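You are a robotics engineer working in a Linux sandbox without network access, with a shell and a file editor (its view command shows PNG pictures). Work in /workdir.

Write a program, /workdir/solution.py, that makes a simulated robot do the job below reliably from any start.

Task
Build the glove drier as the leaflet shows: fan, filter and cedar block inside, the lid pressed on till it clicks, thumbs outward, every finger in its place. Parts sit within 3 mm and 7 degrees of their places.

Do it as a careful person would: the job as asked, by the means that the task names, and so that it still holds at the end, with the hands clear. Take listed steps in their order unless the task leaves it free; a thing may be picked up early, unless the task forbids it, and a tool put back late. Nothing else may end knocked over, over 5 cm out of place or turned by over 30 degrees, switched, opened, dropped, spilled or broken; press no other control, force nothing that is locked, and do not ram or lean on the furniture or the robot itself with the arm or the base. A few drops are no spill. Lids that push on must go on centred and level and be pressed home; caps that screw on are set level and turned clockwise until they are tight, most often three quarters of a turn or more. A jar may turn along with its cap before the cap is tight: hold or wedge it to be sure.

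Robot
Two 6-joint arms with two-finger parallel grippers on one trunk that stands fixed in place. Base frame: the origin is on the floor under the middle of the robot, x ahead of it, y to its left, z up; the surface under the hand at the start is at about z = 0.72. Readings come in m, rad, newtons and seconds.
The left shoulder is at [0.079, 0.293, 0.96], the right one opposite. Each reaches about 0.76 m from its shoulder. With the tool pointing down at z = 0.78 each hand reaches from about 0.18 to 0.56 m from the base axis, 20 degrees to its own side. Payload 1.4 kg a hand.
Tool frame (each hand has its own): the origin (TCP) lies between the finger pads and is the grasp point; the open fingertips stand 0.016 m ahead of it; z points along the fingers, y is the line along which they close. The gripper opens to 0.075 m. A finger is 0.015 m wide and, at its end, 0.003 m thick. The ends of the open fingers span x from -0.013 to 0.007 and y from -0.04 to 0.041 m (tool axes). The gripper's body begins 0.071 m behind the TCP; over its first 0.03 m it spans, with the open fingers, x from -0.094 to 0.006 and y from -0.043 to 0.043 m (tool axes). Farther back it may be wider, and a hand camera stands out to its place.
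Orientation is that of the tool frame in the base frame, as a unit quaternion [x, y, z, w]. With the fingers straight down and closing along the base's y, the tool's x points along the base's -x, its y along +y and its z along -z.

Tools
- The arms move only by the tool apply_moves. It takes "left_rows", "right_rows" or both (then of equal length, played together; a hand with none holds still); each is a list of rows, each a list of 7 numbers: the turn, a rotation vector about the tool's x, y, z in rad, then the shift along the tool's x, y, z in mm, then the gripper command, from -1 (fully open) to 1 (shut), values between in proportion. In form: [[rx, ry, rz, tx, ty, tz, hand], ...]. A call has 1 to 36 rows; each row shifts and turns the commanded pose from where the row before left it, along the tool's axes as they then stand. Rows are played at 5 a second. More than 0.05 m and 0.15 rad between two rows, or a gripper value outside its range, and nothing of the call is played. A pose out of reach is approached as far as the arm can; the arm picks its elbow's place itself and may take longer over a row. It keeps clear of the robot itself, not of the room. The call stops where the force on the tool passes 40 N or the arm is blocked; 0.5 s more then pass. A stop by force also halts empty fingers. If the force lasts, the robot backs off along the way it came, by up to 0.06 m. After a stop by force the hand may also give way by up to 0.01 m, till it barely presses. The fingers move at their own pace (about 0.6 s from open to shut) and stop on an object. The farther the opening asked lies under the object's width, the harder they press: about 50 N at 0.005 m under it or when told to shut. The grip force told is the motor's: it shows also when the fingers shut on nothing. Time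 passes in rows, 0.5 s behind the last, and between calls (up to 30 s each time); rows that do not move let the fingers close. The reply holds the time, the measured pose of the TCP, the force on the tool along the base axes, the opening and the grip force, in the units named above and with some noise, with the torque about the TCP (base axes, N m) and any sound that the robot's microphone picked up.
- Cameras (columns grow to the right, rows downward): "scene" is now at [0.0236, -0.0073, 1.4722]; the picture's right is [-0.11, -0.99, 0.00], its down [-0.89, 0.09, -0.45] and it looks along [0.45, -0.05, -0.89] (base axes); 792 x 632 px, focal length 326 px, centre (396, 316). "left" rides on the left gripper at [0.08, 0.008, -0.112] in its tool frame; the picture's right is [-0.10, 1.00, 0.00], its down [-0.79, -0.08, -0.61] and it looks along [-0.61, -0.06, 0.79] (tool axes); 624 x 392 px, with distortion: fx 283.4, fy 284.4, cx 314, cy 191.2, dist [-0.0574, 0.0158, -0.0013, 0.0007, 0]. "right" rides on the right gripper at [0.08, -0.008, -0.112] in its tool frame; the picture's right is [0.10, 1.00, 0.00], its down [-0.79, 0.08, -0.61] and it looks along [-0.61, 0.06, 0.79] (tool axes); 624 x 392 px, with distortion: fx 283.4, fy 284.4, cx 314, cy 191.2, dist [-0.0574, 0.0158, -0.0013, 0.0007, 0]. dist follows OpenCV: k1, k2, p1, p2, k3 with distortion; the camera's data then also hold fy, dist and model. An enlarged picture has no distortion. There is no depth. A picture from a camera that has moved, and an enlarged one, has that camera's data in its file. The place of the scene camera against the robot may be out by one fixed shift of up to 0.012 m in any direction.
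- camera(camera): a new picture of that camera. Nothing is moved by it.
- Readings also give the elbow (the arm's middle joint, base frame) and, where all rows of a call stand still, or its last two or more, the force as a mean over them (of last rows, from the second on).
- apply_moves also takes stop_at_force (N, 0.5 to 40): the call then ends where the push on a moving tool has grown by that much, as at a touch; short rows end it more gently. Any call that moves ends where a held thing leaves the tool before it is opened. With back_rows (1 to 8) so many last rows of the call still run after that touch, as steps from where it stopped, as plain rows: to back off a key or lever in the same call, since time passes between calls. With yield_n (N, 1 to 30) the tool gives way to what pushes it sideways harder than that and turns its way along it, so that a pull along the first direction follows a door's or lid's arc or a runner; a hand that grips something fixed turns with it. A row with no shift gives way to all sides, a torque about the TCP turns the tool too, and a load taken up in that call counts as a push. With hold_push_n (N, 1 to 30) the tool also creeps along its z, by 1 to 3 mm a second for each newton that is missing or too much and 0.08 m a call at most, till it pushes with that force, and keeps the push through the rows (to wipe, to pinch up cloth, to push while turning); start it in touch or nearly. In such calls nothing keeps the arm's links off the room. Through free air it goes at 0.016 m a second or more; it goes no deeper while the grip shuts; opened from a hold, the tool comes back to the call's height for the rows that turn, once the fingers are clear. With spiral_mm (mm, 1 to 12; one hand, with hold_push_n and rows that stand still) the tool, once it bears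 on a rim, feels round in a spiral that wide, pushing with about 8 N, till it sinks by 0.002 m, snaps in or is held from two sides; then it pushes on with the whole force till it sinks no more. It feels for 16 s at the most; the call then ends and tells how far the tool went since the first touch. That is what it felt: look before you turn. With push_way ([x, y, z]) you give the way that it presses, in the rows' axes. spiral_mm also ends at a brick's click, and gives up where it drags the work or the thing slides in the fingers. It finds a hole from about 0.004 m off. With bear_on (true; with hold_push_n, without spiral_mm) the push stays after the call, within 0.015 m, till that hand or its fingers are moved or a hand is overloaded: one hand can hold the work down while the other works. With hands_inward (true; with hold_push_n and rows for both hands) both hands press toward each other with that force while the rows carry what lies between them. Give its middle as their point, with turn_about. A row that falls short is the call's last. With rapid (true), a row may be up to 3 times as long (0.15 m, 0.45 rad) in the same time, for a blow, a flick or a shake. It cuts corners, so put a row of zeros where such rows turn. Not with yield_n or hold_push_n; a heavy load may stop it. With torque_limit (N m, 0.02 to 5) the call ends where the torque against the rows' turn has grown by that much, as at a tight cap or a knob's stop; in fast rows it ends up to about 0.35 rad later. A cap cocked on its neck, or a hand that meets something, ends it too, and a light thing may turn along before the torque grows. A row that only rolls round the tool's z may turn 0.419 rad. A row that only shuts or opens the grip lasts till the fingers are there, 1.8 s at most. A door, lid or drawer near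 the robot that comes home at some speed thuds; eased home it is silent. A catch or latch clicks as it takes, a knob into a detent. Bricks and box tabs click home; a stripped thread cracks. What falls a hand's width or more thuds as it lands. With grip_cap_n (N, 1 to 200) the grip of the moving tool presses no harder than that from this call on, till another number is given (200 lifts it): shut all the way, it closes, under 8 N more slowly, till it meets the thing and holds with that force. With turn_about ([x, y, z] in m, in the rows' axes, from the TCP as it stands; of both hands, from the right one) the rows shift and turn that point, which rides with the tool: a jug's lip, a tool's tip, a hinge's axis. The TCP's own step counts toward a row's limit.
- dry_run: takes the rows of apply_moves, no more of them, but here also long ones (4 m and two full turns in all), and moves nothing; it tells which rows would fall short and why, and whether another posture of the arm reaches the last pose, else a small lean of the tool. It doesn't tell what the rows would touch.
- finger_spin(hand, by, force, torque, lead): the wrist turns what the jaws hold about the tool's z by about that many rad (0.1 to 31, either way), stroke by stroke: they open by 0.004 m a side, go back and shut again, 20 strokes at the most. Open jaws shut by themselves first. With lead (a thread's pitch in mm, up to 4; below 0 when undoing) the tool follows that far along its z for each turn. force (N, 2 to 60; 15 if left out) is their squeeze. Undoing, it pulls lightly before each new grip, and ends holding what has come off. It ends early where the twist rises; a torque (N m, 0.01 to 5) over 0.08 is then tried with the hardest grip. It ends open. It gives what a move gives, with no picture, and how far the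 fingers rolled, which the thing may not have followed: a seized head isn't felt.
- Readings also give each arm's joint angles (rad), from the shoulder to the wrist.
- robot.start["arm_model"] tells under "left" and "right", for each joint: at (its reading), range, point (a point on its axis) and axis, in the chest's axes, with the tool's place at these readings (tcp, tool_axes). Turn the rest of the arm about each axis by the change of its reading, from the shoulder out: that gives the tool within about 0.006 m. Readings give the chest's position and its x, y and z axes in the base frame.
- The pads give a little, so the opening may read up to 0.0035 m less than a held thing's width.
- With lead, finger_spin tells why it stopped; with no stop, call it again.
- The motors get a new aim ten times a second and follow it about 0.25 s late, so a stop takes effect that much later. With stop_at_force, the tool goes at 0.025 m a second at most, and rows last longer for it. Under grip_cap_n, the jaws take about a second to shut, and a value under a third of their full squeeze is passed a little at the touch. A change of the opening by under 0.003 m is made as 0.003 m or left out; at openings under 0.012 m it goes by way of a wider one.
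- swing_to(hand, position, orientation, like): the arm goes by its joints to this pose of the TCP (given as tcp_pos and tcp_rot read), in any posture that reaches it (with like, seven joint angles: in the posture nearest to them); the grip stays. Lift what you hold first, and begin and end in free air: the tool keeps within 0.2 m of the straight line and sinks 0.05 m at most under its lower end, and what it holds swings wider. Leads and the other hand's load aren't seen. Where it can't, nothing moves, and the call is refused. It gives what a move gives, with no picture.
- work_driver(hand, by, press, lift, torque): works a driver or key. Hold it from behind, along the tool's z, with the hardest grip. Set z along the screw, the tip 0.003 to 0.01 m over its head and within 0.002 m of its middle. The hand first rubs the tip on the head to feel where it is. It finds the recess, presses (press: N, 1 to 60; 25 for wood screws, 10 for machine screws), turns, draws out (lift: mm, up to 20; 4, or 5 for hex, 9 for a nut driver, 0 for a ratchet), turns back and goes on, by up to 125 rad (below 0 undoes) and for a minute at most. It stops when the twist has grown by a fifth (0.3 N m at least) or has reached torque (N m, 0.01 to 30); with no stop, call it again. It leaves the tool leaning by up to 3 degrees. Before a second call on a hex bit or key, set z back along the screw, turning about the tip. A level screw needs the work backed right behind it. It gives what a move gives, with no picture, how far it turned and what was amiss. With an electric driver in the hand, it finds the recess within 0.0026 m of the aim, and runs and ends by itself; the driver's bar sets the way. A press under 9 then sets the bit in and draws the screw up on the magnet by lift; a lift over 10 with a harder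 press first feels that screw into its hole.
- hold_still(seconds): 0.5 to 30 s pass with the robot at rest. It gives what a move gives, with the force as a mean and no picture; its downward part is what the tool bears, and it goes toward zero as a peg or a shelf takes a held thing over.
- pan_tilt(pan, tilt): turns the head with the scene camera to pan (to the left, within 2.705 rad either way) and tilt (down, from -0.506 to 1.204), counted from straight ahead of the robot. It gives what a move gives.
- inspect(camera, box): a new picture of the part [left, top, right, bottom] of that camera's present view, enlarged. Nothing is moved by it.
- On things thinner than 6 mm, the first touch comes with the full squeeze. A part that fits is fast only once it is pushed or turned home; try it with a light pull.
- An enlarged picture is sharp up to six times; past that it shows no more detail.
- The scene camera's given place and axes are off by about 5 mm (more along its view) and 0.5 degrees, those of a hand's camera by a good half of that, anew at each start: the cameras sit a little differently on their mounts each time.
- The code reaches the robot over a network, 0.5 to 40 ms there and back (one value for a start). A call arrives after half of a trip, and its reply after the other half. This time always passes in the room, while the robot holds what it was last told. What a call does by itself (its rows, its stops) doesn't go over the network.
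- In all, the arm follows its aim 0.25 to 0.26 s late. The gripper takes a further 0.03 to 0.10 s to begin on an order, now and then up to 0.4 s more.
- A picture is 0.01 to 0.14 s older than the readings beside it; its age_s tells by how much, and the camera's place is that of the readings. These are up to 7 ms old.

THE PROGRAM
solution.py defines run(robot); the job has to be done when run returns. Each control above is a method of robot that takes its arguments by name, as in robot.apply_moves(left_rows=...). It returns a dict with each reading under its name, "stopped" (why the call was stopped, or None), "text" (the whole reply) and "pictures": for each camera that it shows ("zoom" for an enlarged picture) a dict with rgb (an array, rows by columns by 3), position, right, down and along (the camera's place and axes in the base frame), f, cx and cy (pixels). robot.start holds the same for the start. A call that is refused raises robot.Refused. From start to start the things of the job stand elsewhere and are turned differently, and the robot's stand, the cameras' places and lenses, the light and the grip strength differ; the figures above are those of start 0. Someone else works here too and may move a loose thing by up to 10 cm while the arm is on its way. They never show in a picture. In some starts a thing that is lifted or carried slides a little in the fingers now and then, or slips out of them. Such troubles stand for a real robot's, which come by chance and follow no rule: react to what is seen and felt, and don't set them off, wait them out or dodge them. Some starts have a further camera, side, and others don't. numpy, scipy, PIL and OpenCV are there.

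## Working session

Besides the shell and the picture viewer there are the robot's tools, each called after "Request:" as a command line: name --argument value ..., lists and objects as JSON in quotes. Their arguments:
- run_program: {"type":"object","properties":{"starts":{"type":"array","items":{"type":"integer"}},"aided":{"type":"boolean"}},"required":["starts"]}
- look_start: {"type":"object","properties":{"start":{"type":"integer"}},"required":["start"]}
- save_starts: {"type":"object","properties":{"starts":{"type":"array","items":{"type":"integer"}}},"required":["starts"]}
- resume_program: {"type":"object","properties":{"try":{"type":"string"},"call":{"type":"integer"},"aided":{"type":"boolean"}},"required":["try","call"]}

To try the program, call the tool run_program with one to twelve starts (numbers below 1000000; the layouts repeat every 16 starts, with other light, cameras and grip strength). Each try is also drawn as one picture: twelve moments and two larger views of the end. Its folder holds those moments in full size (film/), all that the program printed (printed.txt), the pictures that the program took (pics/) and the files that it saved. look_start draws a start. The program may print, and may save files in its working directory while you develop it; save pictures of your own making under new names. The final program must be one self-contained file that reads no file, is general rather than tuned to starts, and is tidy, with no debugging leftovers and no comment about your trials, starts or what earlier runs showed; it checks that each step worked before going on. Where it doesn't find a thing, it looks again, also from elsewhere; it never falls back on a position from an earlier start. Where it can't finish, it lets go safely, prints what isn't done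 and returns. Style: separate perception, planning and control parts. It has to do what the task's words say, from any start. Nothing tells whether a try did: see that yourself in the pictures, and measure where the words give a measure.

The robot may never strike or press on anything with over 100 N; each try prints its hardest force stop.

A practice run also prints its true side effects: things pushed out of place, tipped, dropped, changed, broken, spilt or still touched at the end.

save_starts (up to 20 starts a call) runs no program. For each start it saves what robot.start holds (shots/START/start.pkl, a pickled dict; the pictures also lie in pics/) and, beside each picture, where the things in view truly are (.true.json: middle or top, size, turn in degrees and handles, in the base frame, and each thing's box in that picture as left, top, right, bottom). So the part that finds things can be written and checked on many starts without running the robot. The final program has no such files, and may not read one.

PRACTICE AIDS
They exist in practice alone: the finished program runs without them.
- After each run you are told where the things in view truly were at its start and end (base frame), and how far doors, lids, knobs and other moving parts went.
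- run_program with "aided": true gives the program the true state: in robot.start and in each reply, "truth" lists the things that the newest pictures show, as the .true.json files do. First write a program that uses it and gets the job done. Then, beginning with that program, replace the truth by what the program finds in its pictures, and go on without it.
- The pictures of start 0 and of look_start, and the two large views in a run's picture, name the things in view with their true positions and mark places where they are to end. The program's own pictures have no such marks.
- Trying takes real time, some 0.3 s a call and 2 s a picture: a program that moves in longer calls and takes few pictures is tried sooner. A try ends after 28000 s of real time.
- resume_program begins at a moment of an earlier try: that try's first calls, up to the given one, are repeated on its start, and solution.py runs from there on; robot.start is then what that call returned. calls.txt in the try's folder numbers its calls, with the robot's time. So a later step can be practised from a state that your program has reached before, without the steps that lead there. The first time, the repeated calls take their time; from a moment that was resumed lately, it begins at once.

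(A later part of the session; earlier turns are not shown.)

```bash
cd /workdir && cat src/a_geometry.py src/d_fitting.py
```

```text
import itertools

import cv2
import numpy as np
from scipy.optimize import least_squares
from scipy.spatial import ConvexHull, HalfspaceIntersection
from scipy.spatial.transform import Rotation

MM = 1e-3
DEG = np.pi / 180
X, Y, Z = np.eye(3)


class Trouble(Exception):
    """A step did not work out; the message says what was seen or felt."""


def note(*what):
    """Progress report."""
    print(*what)


# ======================================================================================
# Geometry: rigid poses and convex solids
# ======================================================================================

def norm(v):
    return np.sqrt((np.asarray(v, float) ** 2).sum(-1))


def unit(v):
    return np.asarray(v, float) / np.maximum(norm(v), 1e-12)[..., None]


def rot(vector):
    return cv2.Rodrigues(np.asarray(vector, float))[0]


def rotvec(R):
    return Rotation.from_matrix(R).as_rotvec()


def pose(R=None, p=(0, 0, 0)):
    T = np.eye(4)
    T[:3, 3] = p
    if R is not None:
        T[:3, :3] = R
    return T


def shift(x, y, z):
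    return pose(None, (x, y, z))


def turn(axis, angle):
    return pose(rot(np.asarray(axis) * angle))


def inv(T):
    return pose(T[:3, :3].T, -T[:3, :3].T @ T[:3, 3])


def carry(T, points):
    return np.asarray(points) @ T[:3, :3].T + T[:3, 3]


def moved(T, by):
    """T shifted along the axes of its parent frame."""
    return pose(T[:3, :3], T[:3, 3] + by)


def twisted(T, x):
    """T shifted by x[:3] and turned by x[3:], both in its own axes."""
    return T @ pose(rot(x[3:]), x[:3])


def twist(A, B):
    """The inverse of twisted: what takes A to B."""
    D = inv(A) @ B
    return np.r_[D[:3, 3], rotvec(D[:3, :3])]


def blend(A, B, t):
    return twisted(A, twist(A, B) * t)


def angle_between(a, b):
    return np.arccos(np.clip(unit(a) @ unit(b), -1, 1))


def aligning(a, b):
    """The least rotation that takes direction a to direction b."""
    axis = np.cross(a, b)
    if norm(axis) < 1e-9:
        axis = np.cross(a, X if abs(unit(a)[0]) < .9 else Y)
    return rot(unit(axis) * angle_between(a, b))


def yaw_of(T):
    return np.arctan2(T[1, 0] - T[0, 1], T[0, 0] + T[1, 1])


def hull_faces(points):
    """Planes (normal, offset) of the convex hull, and its edges as (start, end, face, face)."""
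    hull = ConvexHull(points)
    planes, face_of = [], []
    for equation in hull.equations:
        same = np.flatnonzero(np.abs(np.reshape(planes, (-1, 4)) - equation).max(1) < 1e-6)
        face_of.append(same[0] if len(same) else len(planes))
        if not len(same):
            planes.append(equation)
    edges = [(*points[np.delete(hull.simplices[i], k)], face_of[i], face_of[j])
             for i, around in enumerate(hull.neighbors) for k, j in enumerate(around)
             if i < j and face_of[i] != face_of[j]]
    return np.array(planes), edges


class Solid:
    """The convex hull of points given in mm, with edges rounded by `radius` mm.

    `traced` solids lend their edges to pose fitting; `paint` is a flat mark with no bulk.
    """

    def __init__(self, points, colour, radius=0., traced=True, paint=False):
        points = np.array(points, float) * MM
        self.colour, self.radius, self.traced, self.paint = np.array(colour, float), radius * MM, traced, paint
        self.planes, self.edges = hull_faces(points)
        self.corners = points[ConvexHull(points).vertices]
        self.normals = self.planes[:, :3]
        if radius:
            core = HalfspaceIntersection(self.planes + [0, 0, 0, self.radius], self.corners.mean(0))
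            planes, self.edges = hull_faces(np.unique(core.intersections.round(10), axis=0))
            self.normals = planes[:, :3]


def box(x, y, z):
    """Corners of a box; a single number stands for a range from minus to plus that."""
    return np.array(list(itertools.product(*[(-r, r) if np.isscalar(r) else r for r in (x, y, z)])), float)


def lathe(profile, at=(0, 0), sides=24):
    """Points of a body turned about a vertical axis, from (radius, height) pairs."""
    angles = (np.arange(sides) + .5) * 2 * np.pi / sides
    grow = 2 / (1 + np.cos(np.pi / sides))
    return np.array([(at[0] + r * grow * np.cos(a), at[1] + r * grow * np.sin(a), z)
                     for r, z in profile for a in angles])


def slab(outline, x):
    """Points of an outline in (y, z), drawn out along x."""
    return np.array([(side, y, z) for side in ((-x, x) if np.isscalar(x) else x) for y, z in outline], float)


class Shape:
    """A union of convex solids, with points along its edges and over its skin."""

    def __init__(self, solids, step=1.5 * MM):
        self.solids = solids
        self.bulk = [s for s in solids if not s.paint]
        self.planes = np.vstack([s.planes for s in solids])
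        self.starts = np.cumsum([0] + [len(s.planes) for s in solids[:-1]])
        self.owner = np.repeat(np.arange(len(solids)), [len(s.planes) for s in solids])
        self.colours = np.array([s.colour for s in solids])
        self.corners = np.vstack([s.corners for s in solids])
        self.low, self.high = self.corners.min(0), self.corners.max(0)
        self.centre = (self.low + self.high) / 2
        self.reach = norm(self.corners - self.centre).max()
        self._sample_edges(step)
        self._skins = {}

    def _sample_edges(self, step):
        rows = [np.zeros((0, 14))]
        for index, solid in enumerate(self.solids):
            for a, b, f, g in solid.edges if solid.traced else ():
                length = norm(b - a)
                count = int(np.clip(round(length / step), 1, 120))
                if length > .2 * MM:
                    along = a + (b - a) * (np.arange(count)[:, None] + .5) / count
                    rest = np.r_[(b - a) / length, solid.normals[f], solid.normals[g], solid.radius, index]
                    rows.append(np.c_[along, np.tile(rest, (count, 1))])
        rows = np.vstack(rows)
        points, normals, radius, index = rows[:, :3], rows[:, 6:12].reshape(-1, 2, 3), rows[:, 12], rows[:, 13].astype(int)
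        bare = np.zeros((len(rows), 2), bool)
        for k in (0, 1):
            inward = -unit(normals[:, 1 - k] - normals[:, k] * (normals[:, 0] * normals[:, 1]).sum(1)[:, None])
            depth = self.depths(points + normals[:, k] * (radius[:, None] + .05 * MM) + inward * .2 * MM)
            depth[np.arange(len(rows)), index] = 1
            depth[:, [s.paint for s in self.solids]] = 1
            bare[:, k] = depth.min(1) > 0
        keep = bare.any(1)
        self.edge_points, self.edge_ways, self.edge_normals = points[keep], rows[keep, 3:6], normals[keep]
        self.edge_radius, self.edge_solid, self.edge_bare = radius[keep], index[keep], bare[keep]

    def depths(self, points):
        """For each point and solid, a lower bound of the distance (negative inside)."""
        return np.maximum.reduceat(points @ self.planes[:, :3].T + self.planes[:, 3], self.starts, axis=1)

    def distance(self, points):
        return self.depths(points).min(1)

    def cast(self, origin, ways, skip):
        """Where rays first meet a solid other than `skip`: distance, solid and face normal."""
        height = (self.planes[:, :3] @ origin + self.planes[:, 3]).astype(np.float32)
        slope = (ways @ self.planes[:, :3].T).astype(np.float32)
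        with np.errstate(divide="ignore", invalid="ignore"):
            t = -height / slope
        entry = np.where(slope < 0, t, np.float32(-9))
        enter = np.maximum.reduceat(entry, self.starts, axis=1)
        leave = np.minimum.reduceat(np.where(slope < 0, np.float32(9), t), self.starts, axis=1)
        enter[~((enter < leave) & (enter > 0)) | (skip[:, None] == np.arange(len(self.solids)))] = np.inf
        solid = enter.argmin(1)
        face = np.where(self.owner == solid[:, None], entry, -np.inf).argmax(1)
        return enter.min(1), solid, self.planes[face, :3]

    def skin(self, spacing):
        """Points about `spacing` apart that cover the surface, corners included."""
        if spacing not in self._skins:
            points = []
            for solid in self.bulk:
                for a, b, c in solid.corners[ConvexHull(solid.corners).simplices]:
                    n = int(np.ceil(max(norm(b - a), norm(c - a), norm(c - b)) / spacing * 1.5))
                    i, j = np.triu_indices(n + 1)
                    points.append(a + np.outer(i / n, b - a) + np.outer(1 - j / n, c - a))
            points = np.vstack(points)
            points = points[self.distance(points) > -.3 * MM]
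            points = points[np.argsort(-norm(points - self.centre))]
            self._skins[spacing] = points[np.unique(np.floor(points / spacing), axis=0, return_index=True)[1]]
        return self._skins[spacing]


class Frame:
    """A pose that hangs from a parent frame; with a shape, it is a body of the scene."""

    def __init__(self, local=None, parent=None, shape=None, name=""):
        self.local = np.eye(4) if local is None else local
        self.parent, self.shape, self.name = parent, shape, name

    @property
    def T(self):
        return self.local if self.parent is None else self.parent.T @ self.local

    @T.setter
    def T(self, T):
        self.local = T if self.parent is None else inv(self.parent.T) @ T

    @property
    def middle(self):
        return carry(self.T, self.shape.centre)

    def hang_from(self, parent):
        T = self.T
        self.parent = parent
        self.T = T

    def hangs_from(self, other):
        return self is other or (self.parent is not None and self.parent.hangs_from(other))

    def copy(self):
        """A free-standing snapshot of this frame."""
        return Frame(self.T, None, self.shape, self.name)
# ======================================================================================
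# Perception: fitting the models to the edges in pictures
# ======================================================================================

class View:
    """A picture without distortion and the frame of the camera that took it."""

    def __init__(self, image, f, centre, frame):
        self.image, self.f, self.centre, self.frame = image, f, np.array(centre, float), frame
        self.size = np.array(image.shape[1::-1])
        self._blurred = {}

    @staticmethod
    def mount(picture):
        """The camera's pose as the robot reports it."""
        axes = np.array([picture["right"], picture["down"], picture["along"]], float).T
        return pose(Rotation.from_matrix(axes).as_matrix(), picture["position"])

    @classmethod
    def of(cls, picture, frame):
        return cls(picture["rgb"], picture["f"], (picture["cx"] - .5, picture["cy"] - .5), frame)

    def project(self, points):
        local = carry(inv(self.frame.T), points)
        return self.f * local[..., :2] / np.maximum(local[..., 2:], 1e-3) + self.centre

    def rays(self, pixels):
        flat = (np.asarray(pixels, float) - self.centre) / self.f
        return unit(np.concatenate([flat, np.ones(flat.shape[:-1] + (1,))], -1)) @ self.frame.T[:3, :3].T

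    def at_height(self, pixels, z):
        ways, origin = self.rays(pixels), self.frame.T[:3, 3]
        return origin + ways * (z - origin[2]) / ways[..., 2:]

    def shows(self, pixels, margin=3):
        return ((pixels > margin) & (pixels < self.size - 1 - margin)).all(-1)

    def shrunk(self, k):
        w, h = self.size // k
        small = cv2.resize(self.image[:h * k, :w * k], (w, h), interpolation=cv2.INTER_AREA)
        return View(small, self.f / k, (self.centre + .5) / k - .5, self.frame)

    def cropped(self, points, margin):
        pixels = self.project(points)
        low = np.clip(pixels.min(0) - margin, 0, self.size - 8).astype(int)
        high = np.clip(pixels.max(0) + margin, low + 8, self.size).astype(int)
        return View(self.image[low[1]:high[1], low[0]:high[0]], self.f, self.centre - low, self.frame)

    def colours(self, pixels, blur=.8):
        """Colours at an array (rows, columns, 2) of pixels."""
        if blur not in self._blurred:
            self._blurred[blur] = cv2.GaussianBlur(self.image.astype(np.float32), (0, 0), blur)
        return cv2.remap(self._blurred[blur], pixels.astype(np.float32), None, cv2.INTER_LINEAR,
                         borderMode=cv2.BORDER_REPLICATE)


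def shaded(colours, normals):
    """Light comes from above: faces look the darker the less they face up."""
    return colours * (.66 + .34 * np.maximum(normals[:, 2:], -.5))


def cast_rays(origin, ways, scene, own=None, own_solid=None):
    """Distance, expected colour and index of the first body that each ray meets."""
    distance, colour, which = np.full(len(ways), np.inf), np.full((len(ways), 3), 170.), np.full(len(ways), -1)
    for index, body in enumerate(scene):
        T, shape = body.T, body.shape
        to_middle = carry(T, shape.centre) - origin
        near = np.flatnonzero(to_middle @ to_middle - np.maximum(ways @ to_middle, 0) ** 2 < shape.reach ** 2)
        if len(near):
            skip = np.full(len(near), -1) if own is None else np.where(own[near] == index, own_solid[near], -1)
            t, solid, normal = shape.cast((origin - T[:3, 3]) @ T[:3, :3], ways[near] @ T[:3, :3], skip)
            first = t < distance[near]
            distance[near[first]], which[near[first]] = t[first], index
            colour[near[first]] = shaded(shape.colours[solid[first]], normal[first] @ T[:3, :3].T)
    return distance, colour, which


class Outline:
    """The edge points of some bodies that a view should show, with the change of colour across each."""

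    def __init__(self, view, bodies, scene, most=260):
        self.view, self.bodies = view, bodies
        scene = list(bodies) + [b for b in scene if b not in bodies]
        origin = view.frame.T[:3, 3]
        parts = [self._edges_of(index, body, origin, 2 * most) for index, body in enumerate(bodies)]
        own, solid, local, world, outward, inner, outer, rim = (np.concatenate(c) for c in zip(*parts))
        aim = world + outward * np.where(rim, .3 * MM, 0)[:, None] - origin
        distance, behind, _ = cast_rays(origin, unit(aim), scene, own, solid)
        change = np.where(rim[:, None], behind, outer) - inner
        keep = np.flatnonzero((distance > norm(aim) - 1.6 * MM) & (norm(change) > 18))
        keep = np.concatenate([self._thinned(keep[own[keep] == index], most) for index in range(len(bodies))])
        self.own, self.local = own[keep], local[keep]
        self.trust = np.where(rim & (distance < norm(aim) + 2 * MM), .25, 1.)[keep]   # shadows blur contact lines
        self.change, self.contrast = unit(change[keep]), norm(change[keep])
        world, outward = world[keep], outward[keep]
        self.normal = unit(view.project(world + outward * .1 * MM) - view.project(world))
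        along = unit(view.project(world + np.cross(unit(world - origin), outward) * .1 * MM) - view.project(world))
        self.normal = unit(self.normal - along * (self.normal * along).sum(1)[:, None])
        self.pixels_per_m = view.f / norm(world - origin)

    @staticmethod
    def _thinned(indices, most):
        return indices if len(indices) <= most else indices[np.linspace(0, len(indices) - 1, most).astype(int)]

    def _edges_of(self, index, body, origin, most):
        shape, T = body.shape, body.T
        R = T[:3, :3]
        to_eye = unit((origin - T[:3, 3]) @ R - shape.edge_points)
        facing = np.einsum("nkc,nc->nk", shape.edge_normals, to_eye) * np.where(shape.edge_bare, 1, 0)
        seen = facing > 1e-6
        sharp = (shape.edge_normals[:, 0] * shape.edge_normals[:, 1]).sum(1) < .8
        plain = shape.edge_radius < 1.6 * MM
        rim = seen[:, 0] != seen[:, 1]
        use = np.flatnonzero(rim | (seen.all(1) & sharp & plain & (facing.min(1) > .12)))
        use = use[self.view.shows(self.view.project(carry(T, shape.edge_points[use])))]
        use = self._thinned(use, 2 * most)
        rim, front = rim[use], facing[use].argmax(1)
        near, far = shape.edge_normals[use, front], shape.edge_normals[use, 1 - front]
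        outward = unit(np.cross(shape.edge_ways[use], to_eye[use]))
        outward *= np.sign((outward * (far - near * (near * far).sum(1)[:, None])).sum(1) + 1e-12)[:, None]
        buried = ~shape.edge_bare[use].all(1)
        bulge = np.where(buried[:, None], near, np.where(rim[:, None], outward, unit(near + far)))
        local = shape.edge_points[use] + bulge * shape.edge_radius[use, None]
        colour = shape.colours[shape.edge_solid[use]]
        return (np.full(len(use), index), shape.edge_solid[use], local, carry(T, local), outward @ R.T,
                shaded(colour, near @ R.T), shaded(colour, far @ R.T), rim)

    def __len__(self):
        return len(self.own)

    def world(self):
        points = np.empty_like(self.local)
        for index, body in enumerate(self.bodies):
            points[self.own == index] = carry(body.T, self.local[self.own == index])
        return points

    def response(self, pixels, span, blur):
        """Strength of the expected colour step at whole-pixel offsets along each normal."""
        offsets = np.arange(-span - 1, span + 2)[None, :, None] * self.normal[:, None]
        along = self.normal[:, None, ::-1] * [1, -1]
        colours = sum(self.view.colours(pixels[:, None] + offsets + along * k, blur) for k in (-1.3, 0, 1.3)) / 3
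        level = np.einsum("nkc,nc->nk", colours, self.change)
        return (level[:, 2:] - level[:, :-2]) * (.9 + blur) / self.contrast[:, None]

    def match(self, spread):
        """For each point, where along its normal the likeliest edge lies, and how clear it is."""
        pixels = self.view.project(self.world())
        span = int(np.ceil(2.2 * spread)) + 2
        strength = self.response(pixels, span, .8)
        before, here, after = strength[:, :-2], strength[:, 1:-1], strength[:, 2:]
        peak = (here >= before) & (here > after) & (here * self.contrast[:, None] > 7) & (here > .1)
        offset = np.arange(1 - span, span) + .5 * (before - after) / np.minimum(before - 2 * here + after, -1e-6)
        merit = np.where(peak, np.minimum(here, .7) * np.exp(-.5 * (offset / spread) ** 2), 0)
        rows, best = np.arange(len(self)), merit.argmax(1)
        found = (merit[rows, best] > 0) & self.view.shows(pixels)
        offset = np.where(found, offset[rows, best], 0)
        clarity = np.where(found, np.minimum(here[rows, best] * self.contrast / 30, 1) * self.trust, 0)
        return (pixels * self.normal).sum(1) + offset, offset, clarity

    def agreement(self, within=1.5):
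        """For each body: the share of its points that have an edge close by, and their number."""
        if not len(self):
            return [(0., 0)] * len(self.bodies)
        _, offset, clarity = self.match(within)
        good = (clarity > 0) & (np.abs(offset) < within)
        weight = np.minimum(self.contrast, 70) * self.trust
        mine = [self.own == index for index in range(len(self.bodies))]
        return [(float((good * weight)[m].sum() / max(weight[m].sum(), 1)), int(m.sum())) for m in mine]

    def scores(self, pixels, blur):
        """How well each of many placements (trials, points, 2) of the points lies on edges."""
        step = self.normal * max(blur, 1)
        across = self.view.colours(pixels + step, blur) - self.view.colours(pixels - step, blur)
        strength = np.einsum("tnc,nc->tn", across, self.change) / np.minimum(self.contrast, 110)
        return (np.clip(strength, -.1, .55) * self.view.shows(pixels)).mean(1)


class Prior:
    """Says that a frame is free to be fitted, and how far it may be from where it is now believed to be.

    `place` and `angle` are standard deviations, as one number or one for each of the given `axes`
    (default: the world's), about the point `pivot` of the frame.
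    """

    def __init__(self, frame, place, angle, axes=None, pivot=None):
        self.frame = frame
        pivot = (np.zeros(3) if frame.shape is None else frame.shape.centre) if pivot is None else pivot
        self.handle = pose(frame.T[:3, :3].T @ (np.eye(3) if axes is None else axes), pivot)
        self.mean = frame.local @ self.handle
        self.sigma = np.maximum(np.r_[np.broadcast_to(place, 3), np.broadcast_to(angle, 3)], 1e-6)
        self.information = np.diag(self.sigma ** -2)

    def offset(self):
        return twist(self.mean, self.frame.local @ self.handle)

    def step(self, x):
        self.frame.local = twisted(self.frame.local @ self.handle, x) @ inv(self.handle)


def edge_jacobian(outline, world, priors):
    """How each edge point moves along its normal, in pixels, as the free frames move."""
    camera = outline.view.frame.T
    local = carry(inv(camera), world)
    pull = np.c_[outline.normal, -(outline.normal * local[:, :2]).sum(1) / local[:, 2]]
    pull = (pull * outline.view.f / local[:, 2:]) @ camera[:3, :3].T
    J = np.zeros((len(world), 6 * len(priors)))
    for k, prior in enumerate(priors):
        sign = np.array([float(body.hangs_from(prior.frame)) for body in outline.bodies])[outline.own]
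        sign = sign - outline.view.frame.hangs_from(prior.frame)
        if sign.any():
            T = prior.frame.T @ prior.handle
            J[:, 6 * k:6 * k + 3] = pull @ T[:3, :3] * sign[:, None]
            J[:, 6 * k + 3:6 * k + 6] = np.cross(world - T[:3, 3], pull) @ T[:3, :3] * sign[:, None]
    return J


def fit(sights, priors, spreads=(6, 3.5, 2, 1.3), most=260):
    """Move the free frames till the models' edges lie on those of the pictures.

    Each sight is (view, bodies to trace, bodies that may hide or back them). Returns the
    covariance of the result, in the priors' coordinates.
    """
    count = 6 * len(priors)
    H = np.eye(count)
    for level, spread in enumerate(spreads):
        if level % 2 == 0 or level == len(spreads) - 1:
            outlines = [o for o in (Outline(*sight, most) for sight in sights) if len(o)]
        for _ in range(2):
            matches = [outline.match(spread) for outline in outlines]
            for _ in range(2):
                H, g = np.zeros((count, count)), np.zeros(count)
                for k, prior in enumerate(priors):
                    H[6 * k:6 * k + 6, 6 * k:6 * k + 6] = prior.information
                    g[6 * k:6 * k + 6] = -prior.information @ prior.offset()
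                for outline, (goal, _, clarity) in zip(outlines, matches):
                    world = outline.world()
                    miss = goal - (outline.view.project(world) * outline.normal).sum(1)
                    crowd = np.maximum(np.bincount(outline.own)[outline.own] / 40, 1)
                    variance = (.35 + .12 * spread) ** 2 + (.1 * MM * outline.pixels_per_m) ** 2
                    weight = clarity / (1 + (miss / (.6 * spread)) ** 2) ** 2 / crowd / variance
                    J = edge_jacobian(outline, world, priors)
                    H += J.T @ (J * weight[:, None])
                    g += J.T @ (miss * weight)
                x = np.linalg.solve(H, g)
                for k, prior in enumerate(priors):
                    prior.step(x[6 * k:6 * k + 6])
    return np.linalg.inv(H)


def search(sights, prior, trials, blur=2.):
    """Try many offsets (rows of six, in the prior's coordinates) of one frame and keep the best."""
    score, points = np.zeros(len(trials)), 0
    T = prior.frame.T @ prior.handle
    turns = Rotation.from_rotvec(trials[:, 3:]).as_matrix()
    for view, bodies, scene in sights:
        outline = Outline(view, bodies, scene, max(300 // len(bodies), 40))
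        if not len(outline):
            continue
        local = carry(inv(T), outline.world())
        points += len(outline)
        for first in range(0, len(trials), 1000):
            some = slice(first, first + 1000)
            if view.frame.hangs_from(prior.frame):
                tried = (local - trials[some, None, :3]) @ turns[some]
            else:
                tried = local @ turns[some].transpose(0, 2, 1) + trials[some, None, :3]
            score[some] += outline.scores(view.project(carry(T, tried)), blur) * len(outline)
    score = score / max(points, 1) - .002 * ((trials / prior.sigma) ** 2).sum(1)
    prior.step(trials[score.argmax()])
    return score.max()


def grid(*ranges):
    """All combinations of six offsets, each given as 0 or as (reach, step)."""
    axes = [np.arange(-round(r[0] / r[1]), round(r[0] / r[1]) + 1) * r[1] if r else [0.] for r in ranges]
    return np.stack(np.meshgrid(*axes), -1).reshape(-1, 6)
```

```bash
cd /workdir && cat dev/base.py dev/dv.py dev/pshapes.py
```

```text
import numpy as np, cv2, pickle, json, time
from scipy.spatial.transform import Rotation
np.set_printoptions(precision=4,suppress=True,linewidth=170)
def unit(v):
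    v=np.asarray(v,float); return v/np.linalg.norm(v,axis=-1,keepdims=True)
def rot(v): return cv2.Rodrigues(np.asarray(v,float))[0]
def rotvec(R): return Rotation.from_matrix(R).as_rotvec()
def pose(R=None,p=(0,0,0)):
    T=np.eye(4); T[:3,3]=p
    if R is not None: T[:3,:3]=R
    return T
def inv(T): return pose(T[:3,:3].T,-T[:3,:3].T@T[:3,3])
def ap(T,P): return np.asarray(P)@T[:3,:3].T+T[:3,3]
def rx(a): return rot([a,0,0])
def ry(a): return rot([0,a,0])
def rz(a): return rot([0,0,a])
DOWN=np.diag([-1.,1,-1])
SIDE={'left':1,'right':-1}
LIM=np.array([[-2.58,2.58],[-1.53,2.05],[.035,3.05],[-1.535,1.535],[.035,3.1],[-2.059,2.059]])
def q_of(r,h):
    q=np.delete(np.array(r[h+'_joint angles'],float),2)
    if h=='left': q[[0,4,5]]*=-1; q[4]+=np.pi
    return q
def q_to(q,h):
    q=np.array(q,float)
    if h=='left': q[[0,4,5]]*=-1; q[4]+=np.pi
    return np.insert(q,2,0).tolist()
def tcp_of(r,h): return pose(Rotation.from_quat(r[h+'_tcp_rot']).as_matrix(),r[h+'_tcp_pos'])
def frames(q,h):
    T=pose(rz(q[0]),(.06,.3*SIDE[h],.96)); F=[T]
    for R,p in ((ry(q[1]),(.02,0,0)),(ry(q[2]-np.pi/2),(0,0,.264)),(ry(q[3]-np.pi/2),(.245,0,.06)),(rx(np.pi/2-q[4]),(0,0,-.074)),(DOWN@rz(q[5]),(0,0,0)),(None,(.044,0,.1663))):
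        T=T@pose(R,p); F.append(T)
    return F
AX=np.array([[0,0,1.],[0,1,0],[0,1,0],[0,1,0],[-1,0,0],[0,0,1]])
def fk(q,h): return frames(q,h)[-1]
def jac(q,h):
    F=frames(q,h); J=np.zeros((6,6))
    for i in range(6):
        a=F[i][:3,:3]@AX[i]; J[:3,i]=np.cross(a,F[6][:3,3]-F[i][:3,3]); J[3:,i]=a
    return J
def ik(T,h):
    W=ap(T,(-.044,0,-.1663))-(.06,.3*SIDE[h],.96)
    q1=np.arctan2(W[1],W[0]); R=rz(-q1)@T[:3,:3]; z=R[:,2]
    q5=np.pi/2-np.arcsin(np.clip(z[1],-1,1)); pitch=np.arctan2(-z[0],-z[2])
    x=np.hypot(W[0],W[1])-.02+.074*np.sin(pitch); y=W[2]+.074*np.cos(pitch)
    a,b,d=.264,np.hypot(.245,.06),np.hypot(x,y)
    if d>=a+b or d<.03: return None
    q2=np.arctan2(x,y)-np.arccos((a*a+d*d-b*b)/(2*a*d))
    q3=np.pi-np.arccos((a*a+b*b-d*d)/(2*a*b))+np.arctan2(.06,.245)
    q4=pitch-q2-q3+np.pi
    M=(ry(pitch)@rx(np.pi/2-q5)@DOWN).T@R
    q=np.array([q1,q2,q3,q4,q5,np.arctan2(M[1,0],M[0,0])])
    return q if (q>LIM[:,0]).all() and (q<LIM[:,1]).all() else None
def tool(p,yaw=0,tilt=0,side=0): return pose(rz(yaw)@ry(-tilt)@rx(side)@DOWN,p)
class View:
    def __init__(s,d,img=None):
        R=np.array([d['right'],d['down'],d['along']],float).T; u,_,vt=np.linalg.svd(R)
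        s.T=pose(u@vt,d['position']); s.f=d['f']; s.c=np.array([d['cx']-.5,d['cy']-.5]); s.img=d['rgb'] if img is None else img
    def proj(s,P):
        Q=ap(inv(s.T),P); return s.f*Q[...,:2]/Q[...,2:]+s.c
    def ray(s,uv):
        uv=(np.asarray(uv,float)-s.c)/s.f
        return np.concatenate([uv,np.ones(uv.shape[:-1]+(1,))],-1)@s.T[:3,:3].T
    def at_z(s,uv,z):
        d=s.ray(uv); return s.T[:3,3]+d*((z-s.T[2,3])/d[...,2:])
def load(run,n,cam='zoom'):
    import glob
    d=glob.glob(f'/workdir/runs/{run:03d}_*')[0] if isinstance(run,int) else run
    return View(json.load(open(f'{d}/pics/{n:03d}_{cam}.json')),cv2.imread(f'{d}/pics/{n:03d}_{cam}.png')[...,::-1].copy())
class Rec:
    "robot wrapper that records all calls (no images)"
    def __init__(s,robot):
        s.r=robot; s.start=robot.start; s.Refused=robot.Refused; s.log=[('start',{},s.strip(robot.start))]; s.last=dict(robot.start)
    def strip(s,r): return {k:({c:{a:b for a,b in p.items() if a!='rgb'} for c,p in v.items()} if k=='pictures' else v) for k,v in r.items()}
    def __getattr__(s,name):
        def f(**k):
            try: r=getattr(s.r,name)(**k)
            except s.Refused as e:
                s.log.append((name,k,{'refused':str(e)})); raise
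            s.log.append((name,k,s.strip(r))); s.last.update(r); return r
        return f
    def save(s): pickle.dump(s.log,open('log.pkl','wb'))
def getlog(run):
    import glob
    return pickle.load(open(glob.glob(f'/workdir/runs/{run:03d}_*')[0]+'/log.pkl','rb'))
def rows_between(Ts,g):
    rows=[]
    for A,B in zip(Ts,Ts[1:]):
        D=inv(A)@B; rows.append([*map(float,rotvec(D[:3,:3])),*map(float,D[:3,3]*1000),g])
    return rows
def interp(A,B,n):
    w=rotvec(A[:3,:3].T@B[:3,:3])
    return [pose(A[:3,:3]@rot(w*t),A[:3,3]+(B[:3,3]-A[:3,3])*t) for t in np.linspace(0,1,n+1)]
def goto(rb,h,T,g=-1,step=.035,still=1,**k):
    A=tcp_of(rb.last,h); n=int(max(np.linalg.norm(T[:3,3]-A[:3,3])/step,np.linalg.norm(rotvec(A[:3,:3].T@T[:3,:3]))/.13))+1
    rows=rows_between(interp(A,T,n),g)+[[0,0,0,0,0,0,g]]*still
    for i in range(0,len(rows),36): r=rb.apply_moves(**{h+'_rows':rows[i:i+36]},**k)
    return r
def swing(rb,h,T):
    return rb.swing_to(hand=h,position=T[:3,3].tolist(),orientation=Rotation.from_matrix(T[:3,:3]).as_quat().tolist())
def stitch(vs):
    "tiles with one focal length and one camera pose -> one View"
    import copy
    c=np.max([v.c for v in vs],0); offs=[np.round(c-v.c).astype(int) for v in vs]
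    W,H=np.max([o+v.img.shape[1::-1] for o,v in zip(offs,vs)],0); img=np.zeros((H,W,3),np.uint8)
    for o,v in zip(offs,vs): img[o[1]:o[1]+v.img.shape[0],o[0]:o[0]+v.img.shape[1]]=v.img
    out=copy.copy(vs[0]); out.img=img; out.c=c; return out
def mosaic(d):
    import glob
    return stitch([load(d,int(f.split('/')[-1][:3])) for f in sorted(glob.glob(d+'/pics/*_zoom.png'))])
def show(img,name='/tmp/a.png',s=1):
    if s!=1: img=cv2.resize(img,None,fx=s,fy=s,interpolation=cv2.INTER_AREA if s<1 else cv2.INTER_CUBIC)
    cv2.imwrite(name,np.ascontiguousarray(img[...,::-1]))
def goj(rb,h,q,g=-1,still=1,**k):
    q0=q_of(rb.last,h); n=1
    while True:
        rows=rows_between([fk(q0+(q-q0)*t,h) for t in np.linspace(0,1,n+1)],g); a=np.array(rows)
        if np.linalg.norm(a[:,:3],axis=1).max()<.14 and np.linalg.norm(a[:,3:6],axis=1).max()<40: break
        n+=1
    rows+=[[0,0,0,0,0,0,g]]*still
    for i in range(0,len(rows),36): r=rb.apply_moves(**{h+'_rows':rows[i:i+36]},**k)
    return r
def scene_tiles(rb):
    v=View(rb.camera(camera='scene')['pictures']['scene'])
    uv=v.proj(np.array([[x,y,z] for x in (.16,.70) for y in (-.62,.58) for z in (.72,.80)]))
    lo=np.maximum(uv.min(0).astype(int),0); hi=np.minimum(uv.max(0),(792,632))
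    for y in range(lo[1],int(hi[1])-10,105):
        for x in range(lo[0],int(hi[0])-10,132):
            x=int(min(x,660)); rb.inspect(camera='scene',box=[x,y,x+132,y+105])
    return v
def park(h): return np.array([.45*SIDE[h],-.15,1.8,1.48,np.pi/2,.1*SIDE[h]])
class Run:
    "a recorded run: .log, .view(i) by log index, .reading(i) latest readings at i"
    def __init__(s,run):
        import glob
        s.d=glob.glob(f'/workdir/runs/{run:03d}_*')[0] if isinstance(run,int) else run
        s.log=pickle.load(open(s.d+'/log.pkl','rb'))
        fs=sorted((f for f in glob.glob(s.d+'/pics/*.png') if '/000_' not in f),key=lambda f:int(f.split('/')[-1].split('_')[0]))
        s.ids=[i for i,l in enumerate(s.log) if i and l[2].get('pictures')]; assert len(fs)==len(s.ids),(len(fs),len(s.ids)); s.f=dict(zip(s.ids,fs))
    def view(s,i): return View(list(s.log[i][2]['pictures'].values())[0],cv2.imread(s.f[i])[...,::-1].copy())
    def reading(s,i): return [l[2] for l in s.log[:i+1] if 'clock' in l[2]][-1]
# dev helper: exec the src modules into one namespace, plus drawing helpers
import glob,pickle,json,time,sys
sys.path.insert(0,'/workdir/dev')
import base as B
for _f in sorted(glob.glob('/workdir/src/*.py')): exec(compile(open(_f).read(),_f,'exec'))
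np.set_printoptions(precision=4,suppress=True,linewidth=170)
show=B.show
def conv(v): return View(v.img,v.f,v.c,Frame(v.T.copy()))
def draw(view,bodies,scene,s=1,gamma=.75,most=400,img=None):
    im=(255*(view.image/255.)**gamma).astype(np.uint8) if img is None else img
    if s!=1 and img is None: im=cv2.resize(im,None,fx=s,fy=s,interpolation=cv2.INTER_CUBIC if s>1 else cv2.INTER_AREA)
    o=Outline(view,bodies,scene,most)
    if len(o):
        _,off,cl=o.match(1.5)
        for p,a,c in zip(view.project(o.world()),off,cl):
            cv2.circle(im,tuple((((p+.5)*s-.5)*16).round().astype(int)),14,(0,255,0) if c>0 and abs(a)<1.5 else (255,0,0),-1,cv2.LINE_AA,4)
    return im
def sheet(ims,cols,w=None):
    H=max(i.shape[0] for i in ims); W=max(i.shape[1] for i in ims)
    ims=[np.pad(i,((0,H-i.shape[0]),(0,W-i.shape[1]),(0,0))) for i in ims]; ims+=[ims[0]*0]*(-len(ims)%cols)
    im=np.vstack([np.hstack(ims[k:k+cols]) for k in range(0,len(ims),cols)])
    return im if w is None else cv2.resize(im,None,fx=w/im.shape[1],fy=w/im.shape[1],interpolation=cv2.INTER_AREA)
KIND={'glove drier base':'base','fan wheel':'fan','air filter':'filter','cedar block':'cedar','wrist tube':'wrist','drier palm':'palm','little finger tube':'little','medium finger tube':'medium','long finger tube':'long','thumb tube':'thumb'}
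def truth(s): return json.load(open(f'/workdir/shots/{s}/pics/000_scene.true.json'))['things']
# parametric shapes for dimension fitting
WHITE,GREY,BLACK,WOOD,FELT=(228,228,226),(175,175,178),(48,48,50),(212,180,122),(62,100,72)
D=dict(mx0=-230,mx1=110,my=438,mb=2.5,pr=4,ph=9,bx=8,by=15,bh=10,bpx=-45,bpy=300,rx0=-168,rx1=-128,ry0=-360,ry1=-376,rw=3.4,rh=10,
 wall=3.2,floor=6,dr=19,dh=10,pinr=3,pinh=32,cy=90,cix=16,ciy=26,ct=3,ch=15,cl=12,sy=-80,sg=4.6,st=3,sx=43,sh=32,
 lz=6,lt=4,kr=14,kh=20,gx=9,gy=15,gh=14,gp=70,gc=1.5,ox=5.5,oy=11,
 wh=44,wr=4,wx=8.5,wy=14.5,wc=1.5,pt0=14,pt=12,pfz=4,py0=-47,py1=76,pb=22,pz=66,pz0=42,pzt=48,pzt0=38,pys=48,pgr=4,pgh=12,pg0=-37,pgp=24,pgt=63,pro=1.2,
 fr=28,fi=22,hr=6.5,hh=22,hi=3.2,cr=1.2,ff=5)
def peg(r,z0,z1,at,c=.8): return lathe([(r,z0),(r,z1-c),(r-c,z1)],at,16)
def spigot(x,y,z0,z1,c,at=0): return np.r_[box(x,y,(z0,z1-c)),box(x-c,y-c,(z1-c,z1))]+(0,at,0)
def make(name,d):
    g=type('g',(),d)
    if name=='mat':
        S=[Solid(box((g.mx0,g.mx1),g.my,(-9,-.1)),WOOD),Solid(box((g.mx0+g.mb,g.mx1-g.mb),g.my-g.mb,(-1,0)),FELT)]
        S+=[Solid(peg(g.pr,0,g.ph,(55,s*(195+50*k))),WOOD) for s in (1,-1) for k in range(5)]
        S+=[Solid(spigot(g.bx,g.by,0,g.bh,1.5)+(g.bpx,s*g.bpy,0),WOOD) for s in (1,-1)]
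        S+=[Solid(box((g.rx0,g.rx1),(y-g.rw,y+g.rw),(0,g.rh)),WOOD) for y in (g.ry0,g.ry1)]
        return Shape(S,3*MM)
    if name=='table': return Shape([Solid(box((-272,600),596,(-40,-9)),WOOD,traced=False)])
    if name=='base':
        w=g.wall; S=[Solid(box(55-w,140-w,(0,g.floor)),WHITE,traced=False)]
        for s in (1,-1):
            S+=[Solid(box((s*(55-w),s*55),140,(0,46)),WHITE,g.wro),Solid(box(55,(s*(140-w),s*140),(0,46)),WHITE,g.wro)]
            S+=[Solid(box(g.cix+g.ct,(g.cy+s*g.ciy,g.cy+s*(g.ciy+g.ct)),(g.floor,g.ch)),WHITE)]
            for t in (1,-1):
                S+=[Solid(box((t*g.cix,t*(g.cix+g.ct)),(g.cy+s*g.ciy,g.cy+s*g.cl),(g.floor,g.ch)),WHITE),Solid(box((t*g.sx,t*(55-w)),(g.sy+s*g.sg,g.sy+s*(g.sg+g.st)),(g.floor,g.sh)),WHITE)]
        S+=[Solid(lathe([(g.dr,g.floor),(g.dr,g.dh)],sides=32),BLACK),Solid(peg(g.pinr,g.dh,g.pinh,(0,0)),(120,120,120))]
        return Shape(S,2*MM)
    if name=='lid':
        t=g.lt; S=[Solid(box(55,140,(0,t)),GREY,.6),Solid(box(50,135,(-g.lz,0)),GREY,traced=False),Solid(lathe([(g.kr,t),(g.kr,t+g.kh-g.kc),(g.kr-g.kc,t+g.kh)],sides=32),WHITE)]
        for s in (1,-1): S+=[Solid(spigot(g.gx,g.gy,t,t+g.gh,g.gc,s*g.gp),(150,150,153)),Solid(box(g.ox,g.oy,(t+g.gh-1,t+g.gh+.05))+(0,s*g.gp,0),BLACK,paint=True)]
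        return Shape(S,2*MM)
    if name=='wrist': return Shape([Solid(box(15,22,(0,g.wh)),BLACK,g.wr),Solid(spigot(g.wx,g.wy,g.wh,58,g.wc),(66,66,68))])
    if name=='palm':
        foot=box(g.pt0,g.pb,(0,g.pfz))
        S=[Solid(np.r_[foot,box(g.pt,(g.py0,g.pys),(g.pz0,g.pz))],WHITE,g.pro),Solid(np.r_[foot,box(g.pt,(g.pb,g.py1),(g.pzt0,g.pzt))],WHITE,g.pro)]
        S+=[Solid(peg(g.pgr,g.pz,g.pz+g.pgh,(0,g.pg0+g.pgp*k),g.pc),WHITE) for k in range(4)]+[Solid(peg(g.pgr,g.pzt,g.pzt+g.pgh,(0,g.pgt),g.pc),WHITE)]
        return Shape(S)
    if name=='fan': return Shape([Solid(lathe([(g.fr,0),(g.fr,24)],sides=48),(45,45,47))])
    if name=='cedar': return Shape([Solid(box(15,25,(0,24)),(180,88,55),g.cr)])
    if name=='filter': return Shape([Solid(box(50.5,4,(0,30)),(45,125,200),.5)]+[Solid(box(50.5-g.ff,(s*3,s*4.05),(g.ff,30-g.ff)),(205,205,208),paint=True) for s in (1,-1)])
    r,h,c={'thumb':(9,48,(235,120,40)),'little':(7.5,50,(232,200,50)),'medium':(8,64,(35,160,160)),'long':(8,75,(125,70,175))}[name]
    return Shape([Solid(lathe([(r,0)]+[(r*np.cos(a),h-r+r*np.sin(a)) for a in np.radians([0,18,36,54,72,86])]),c)])
```

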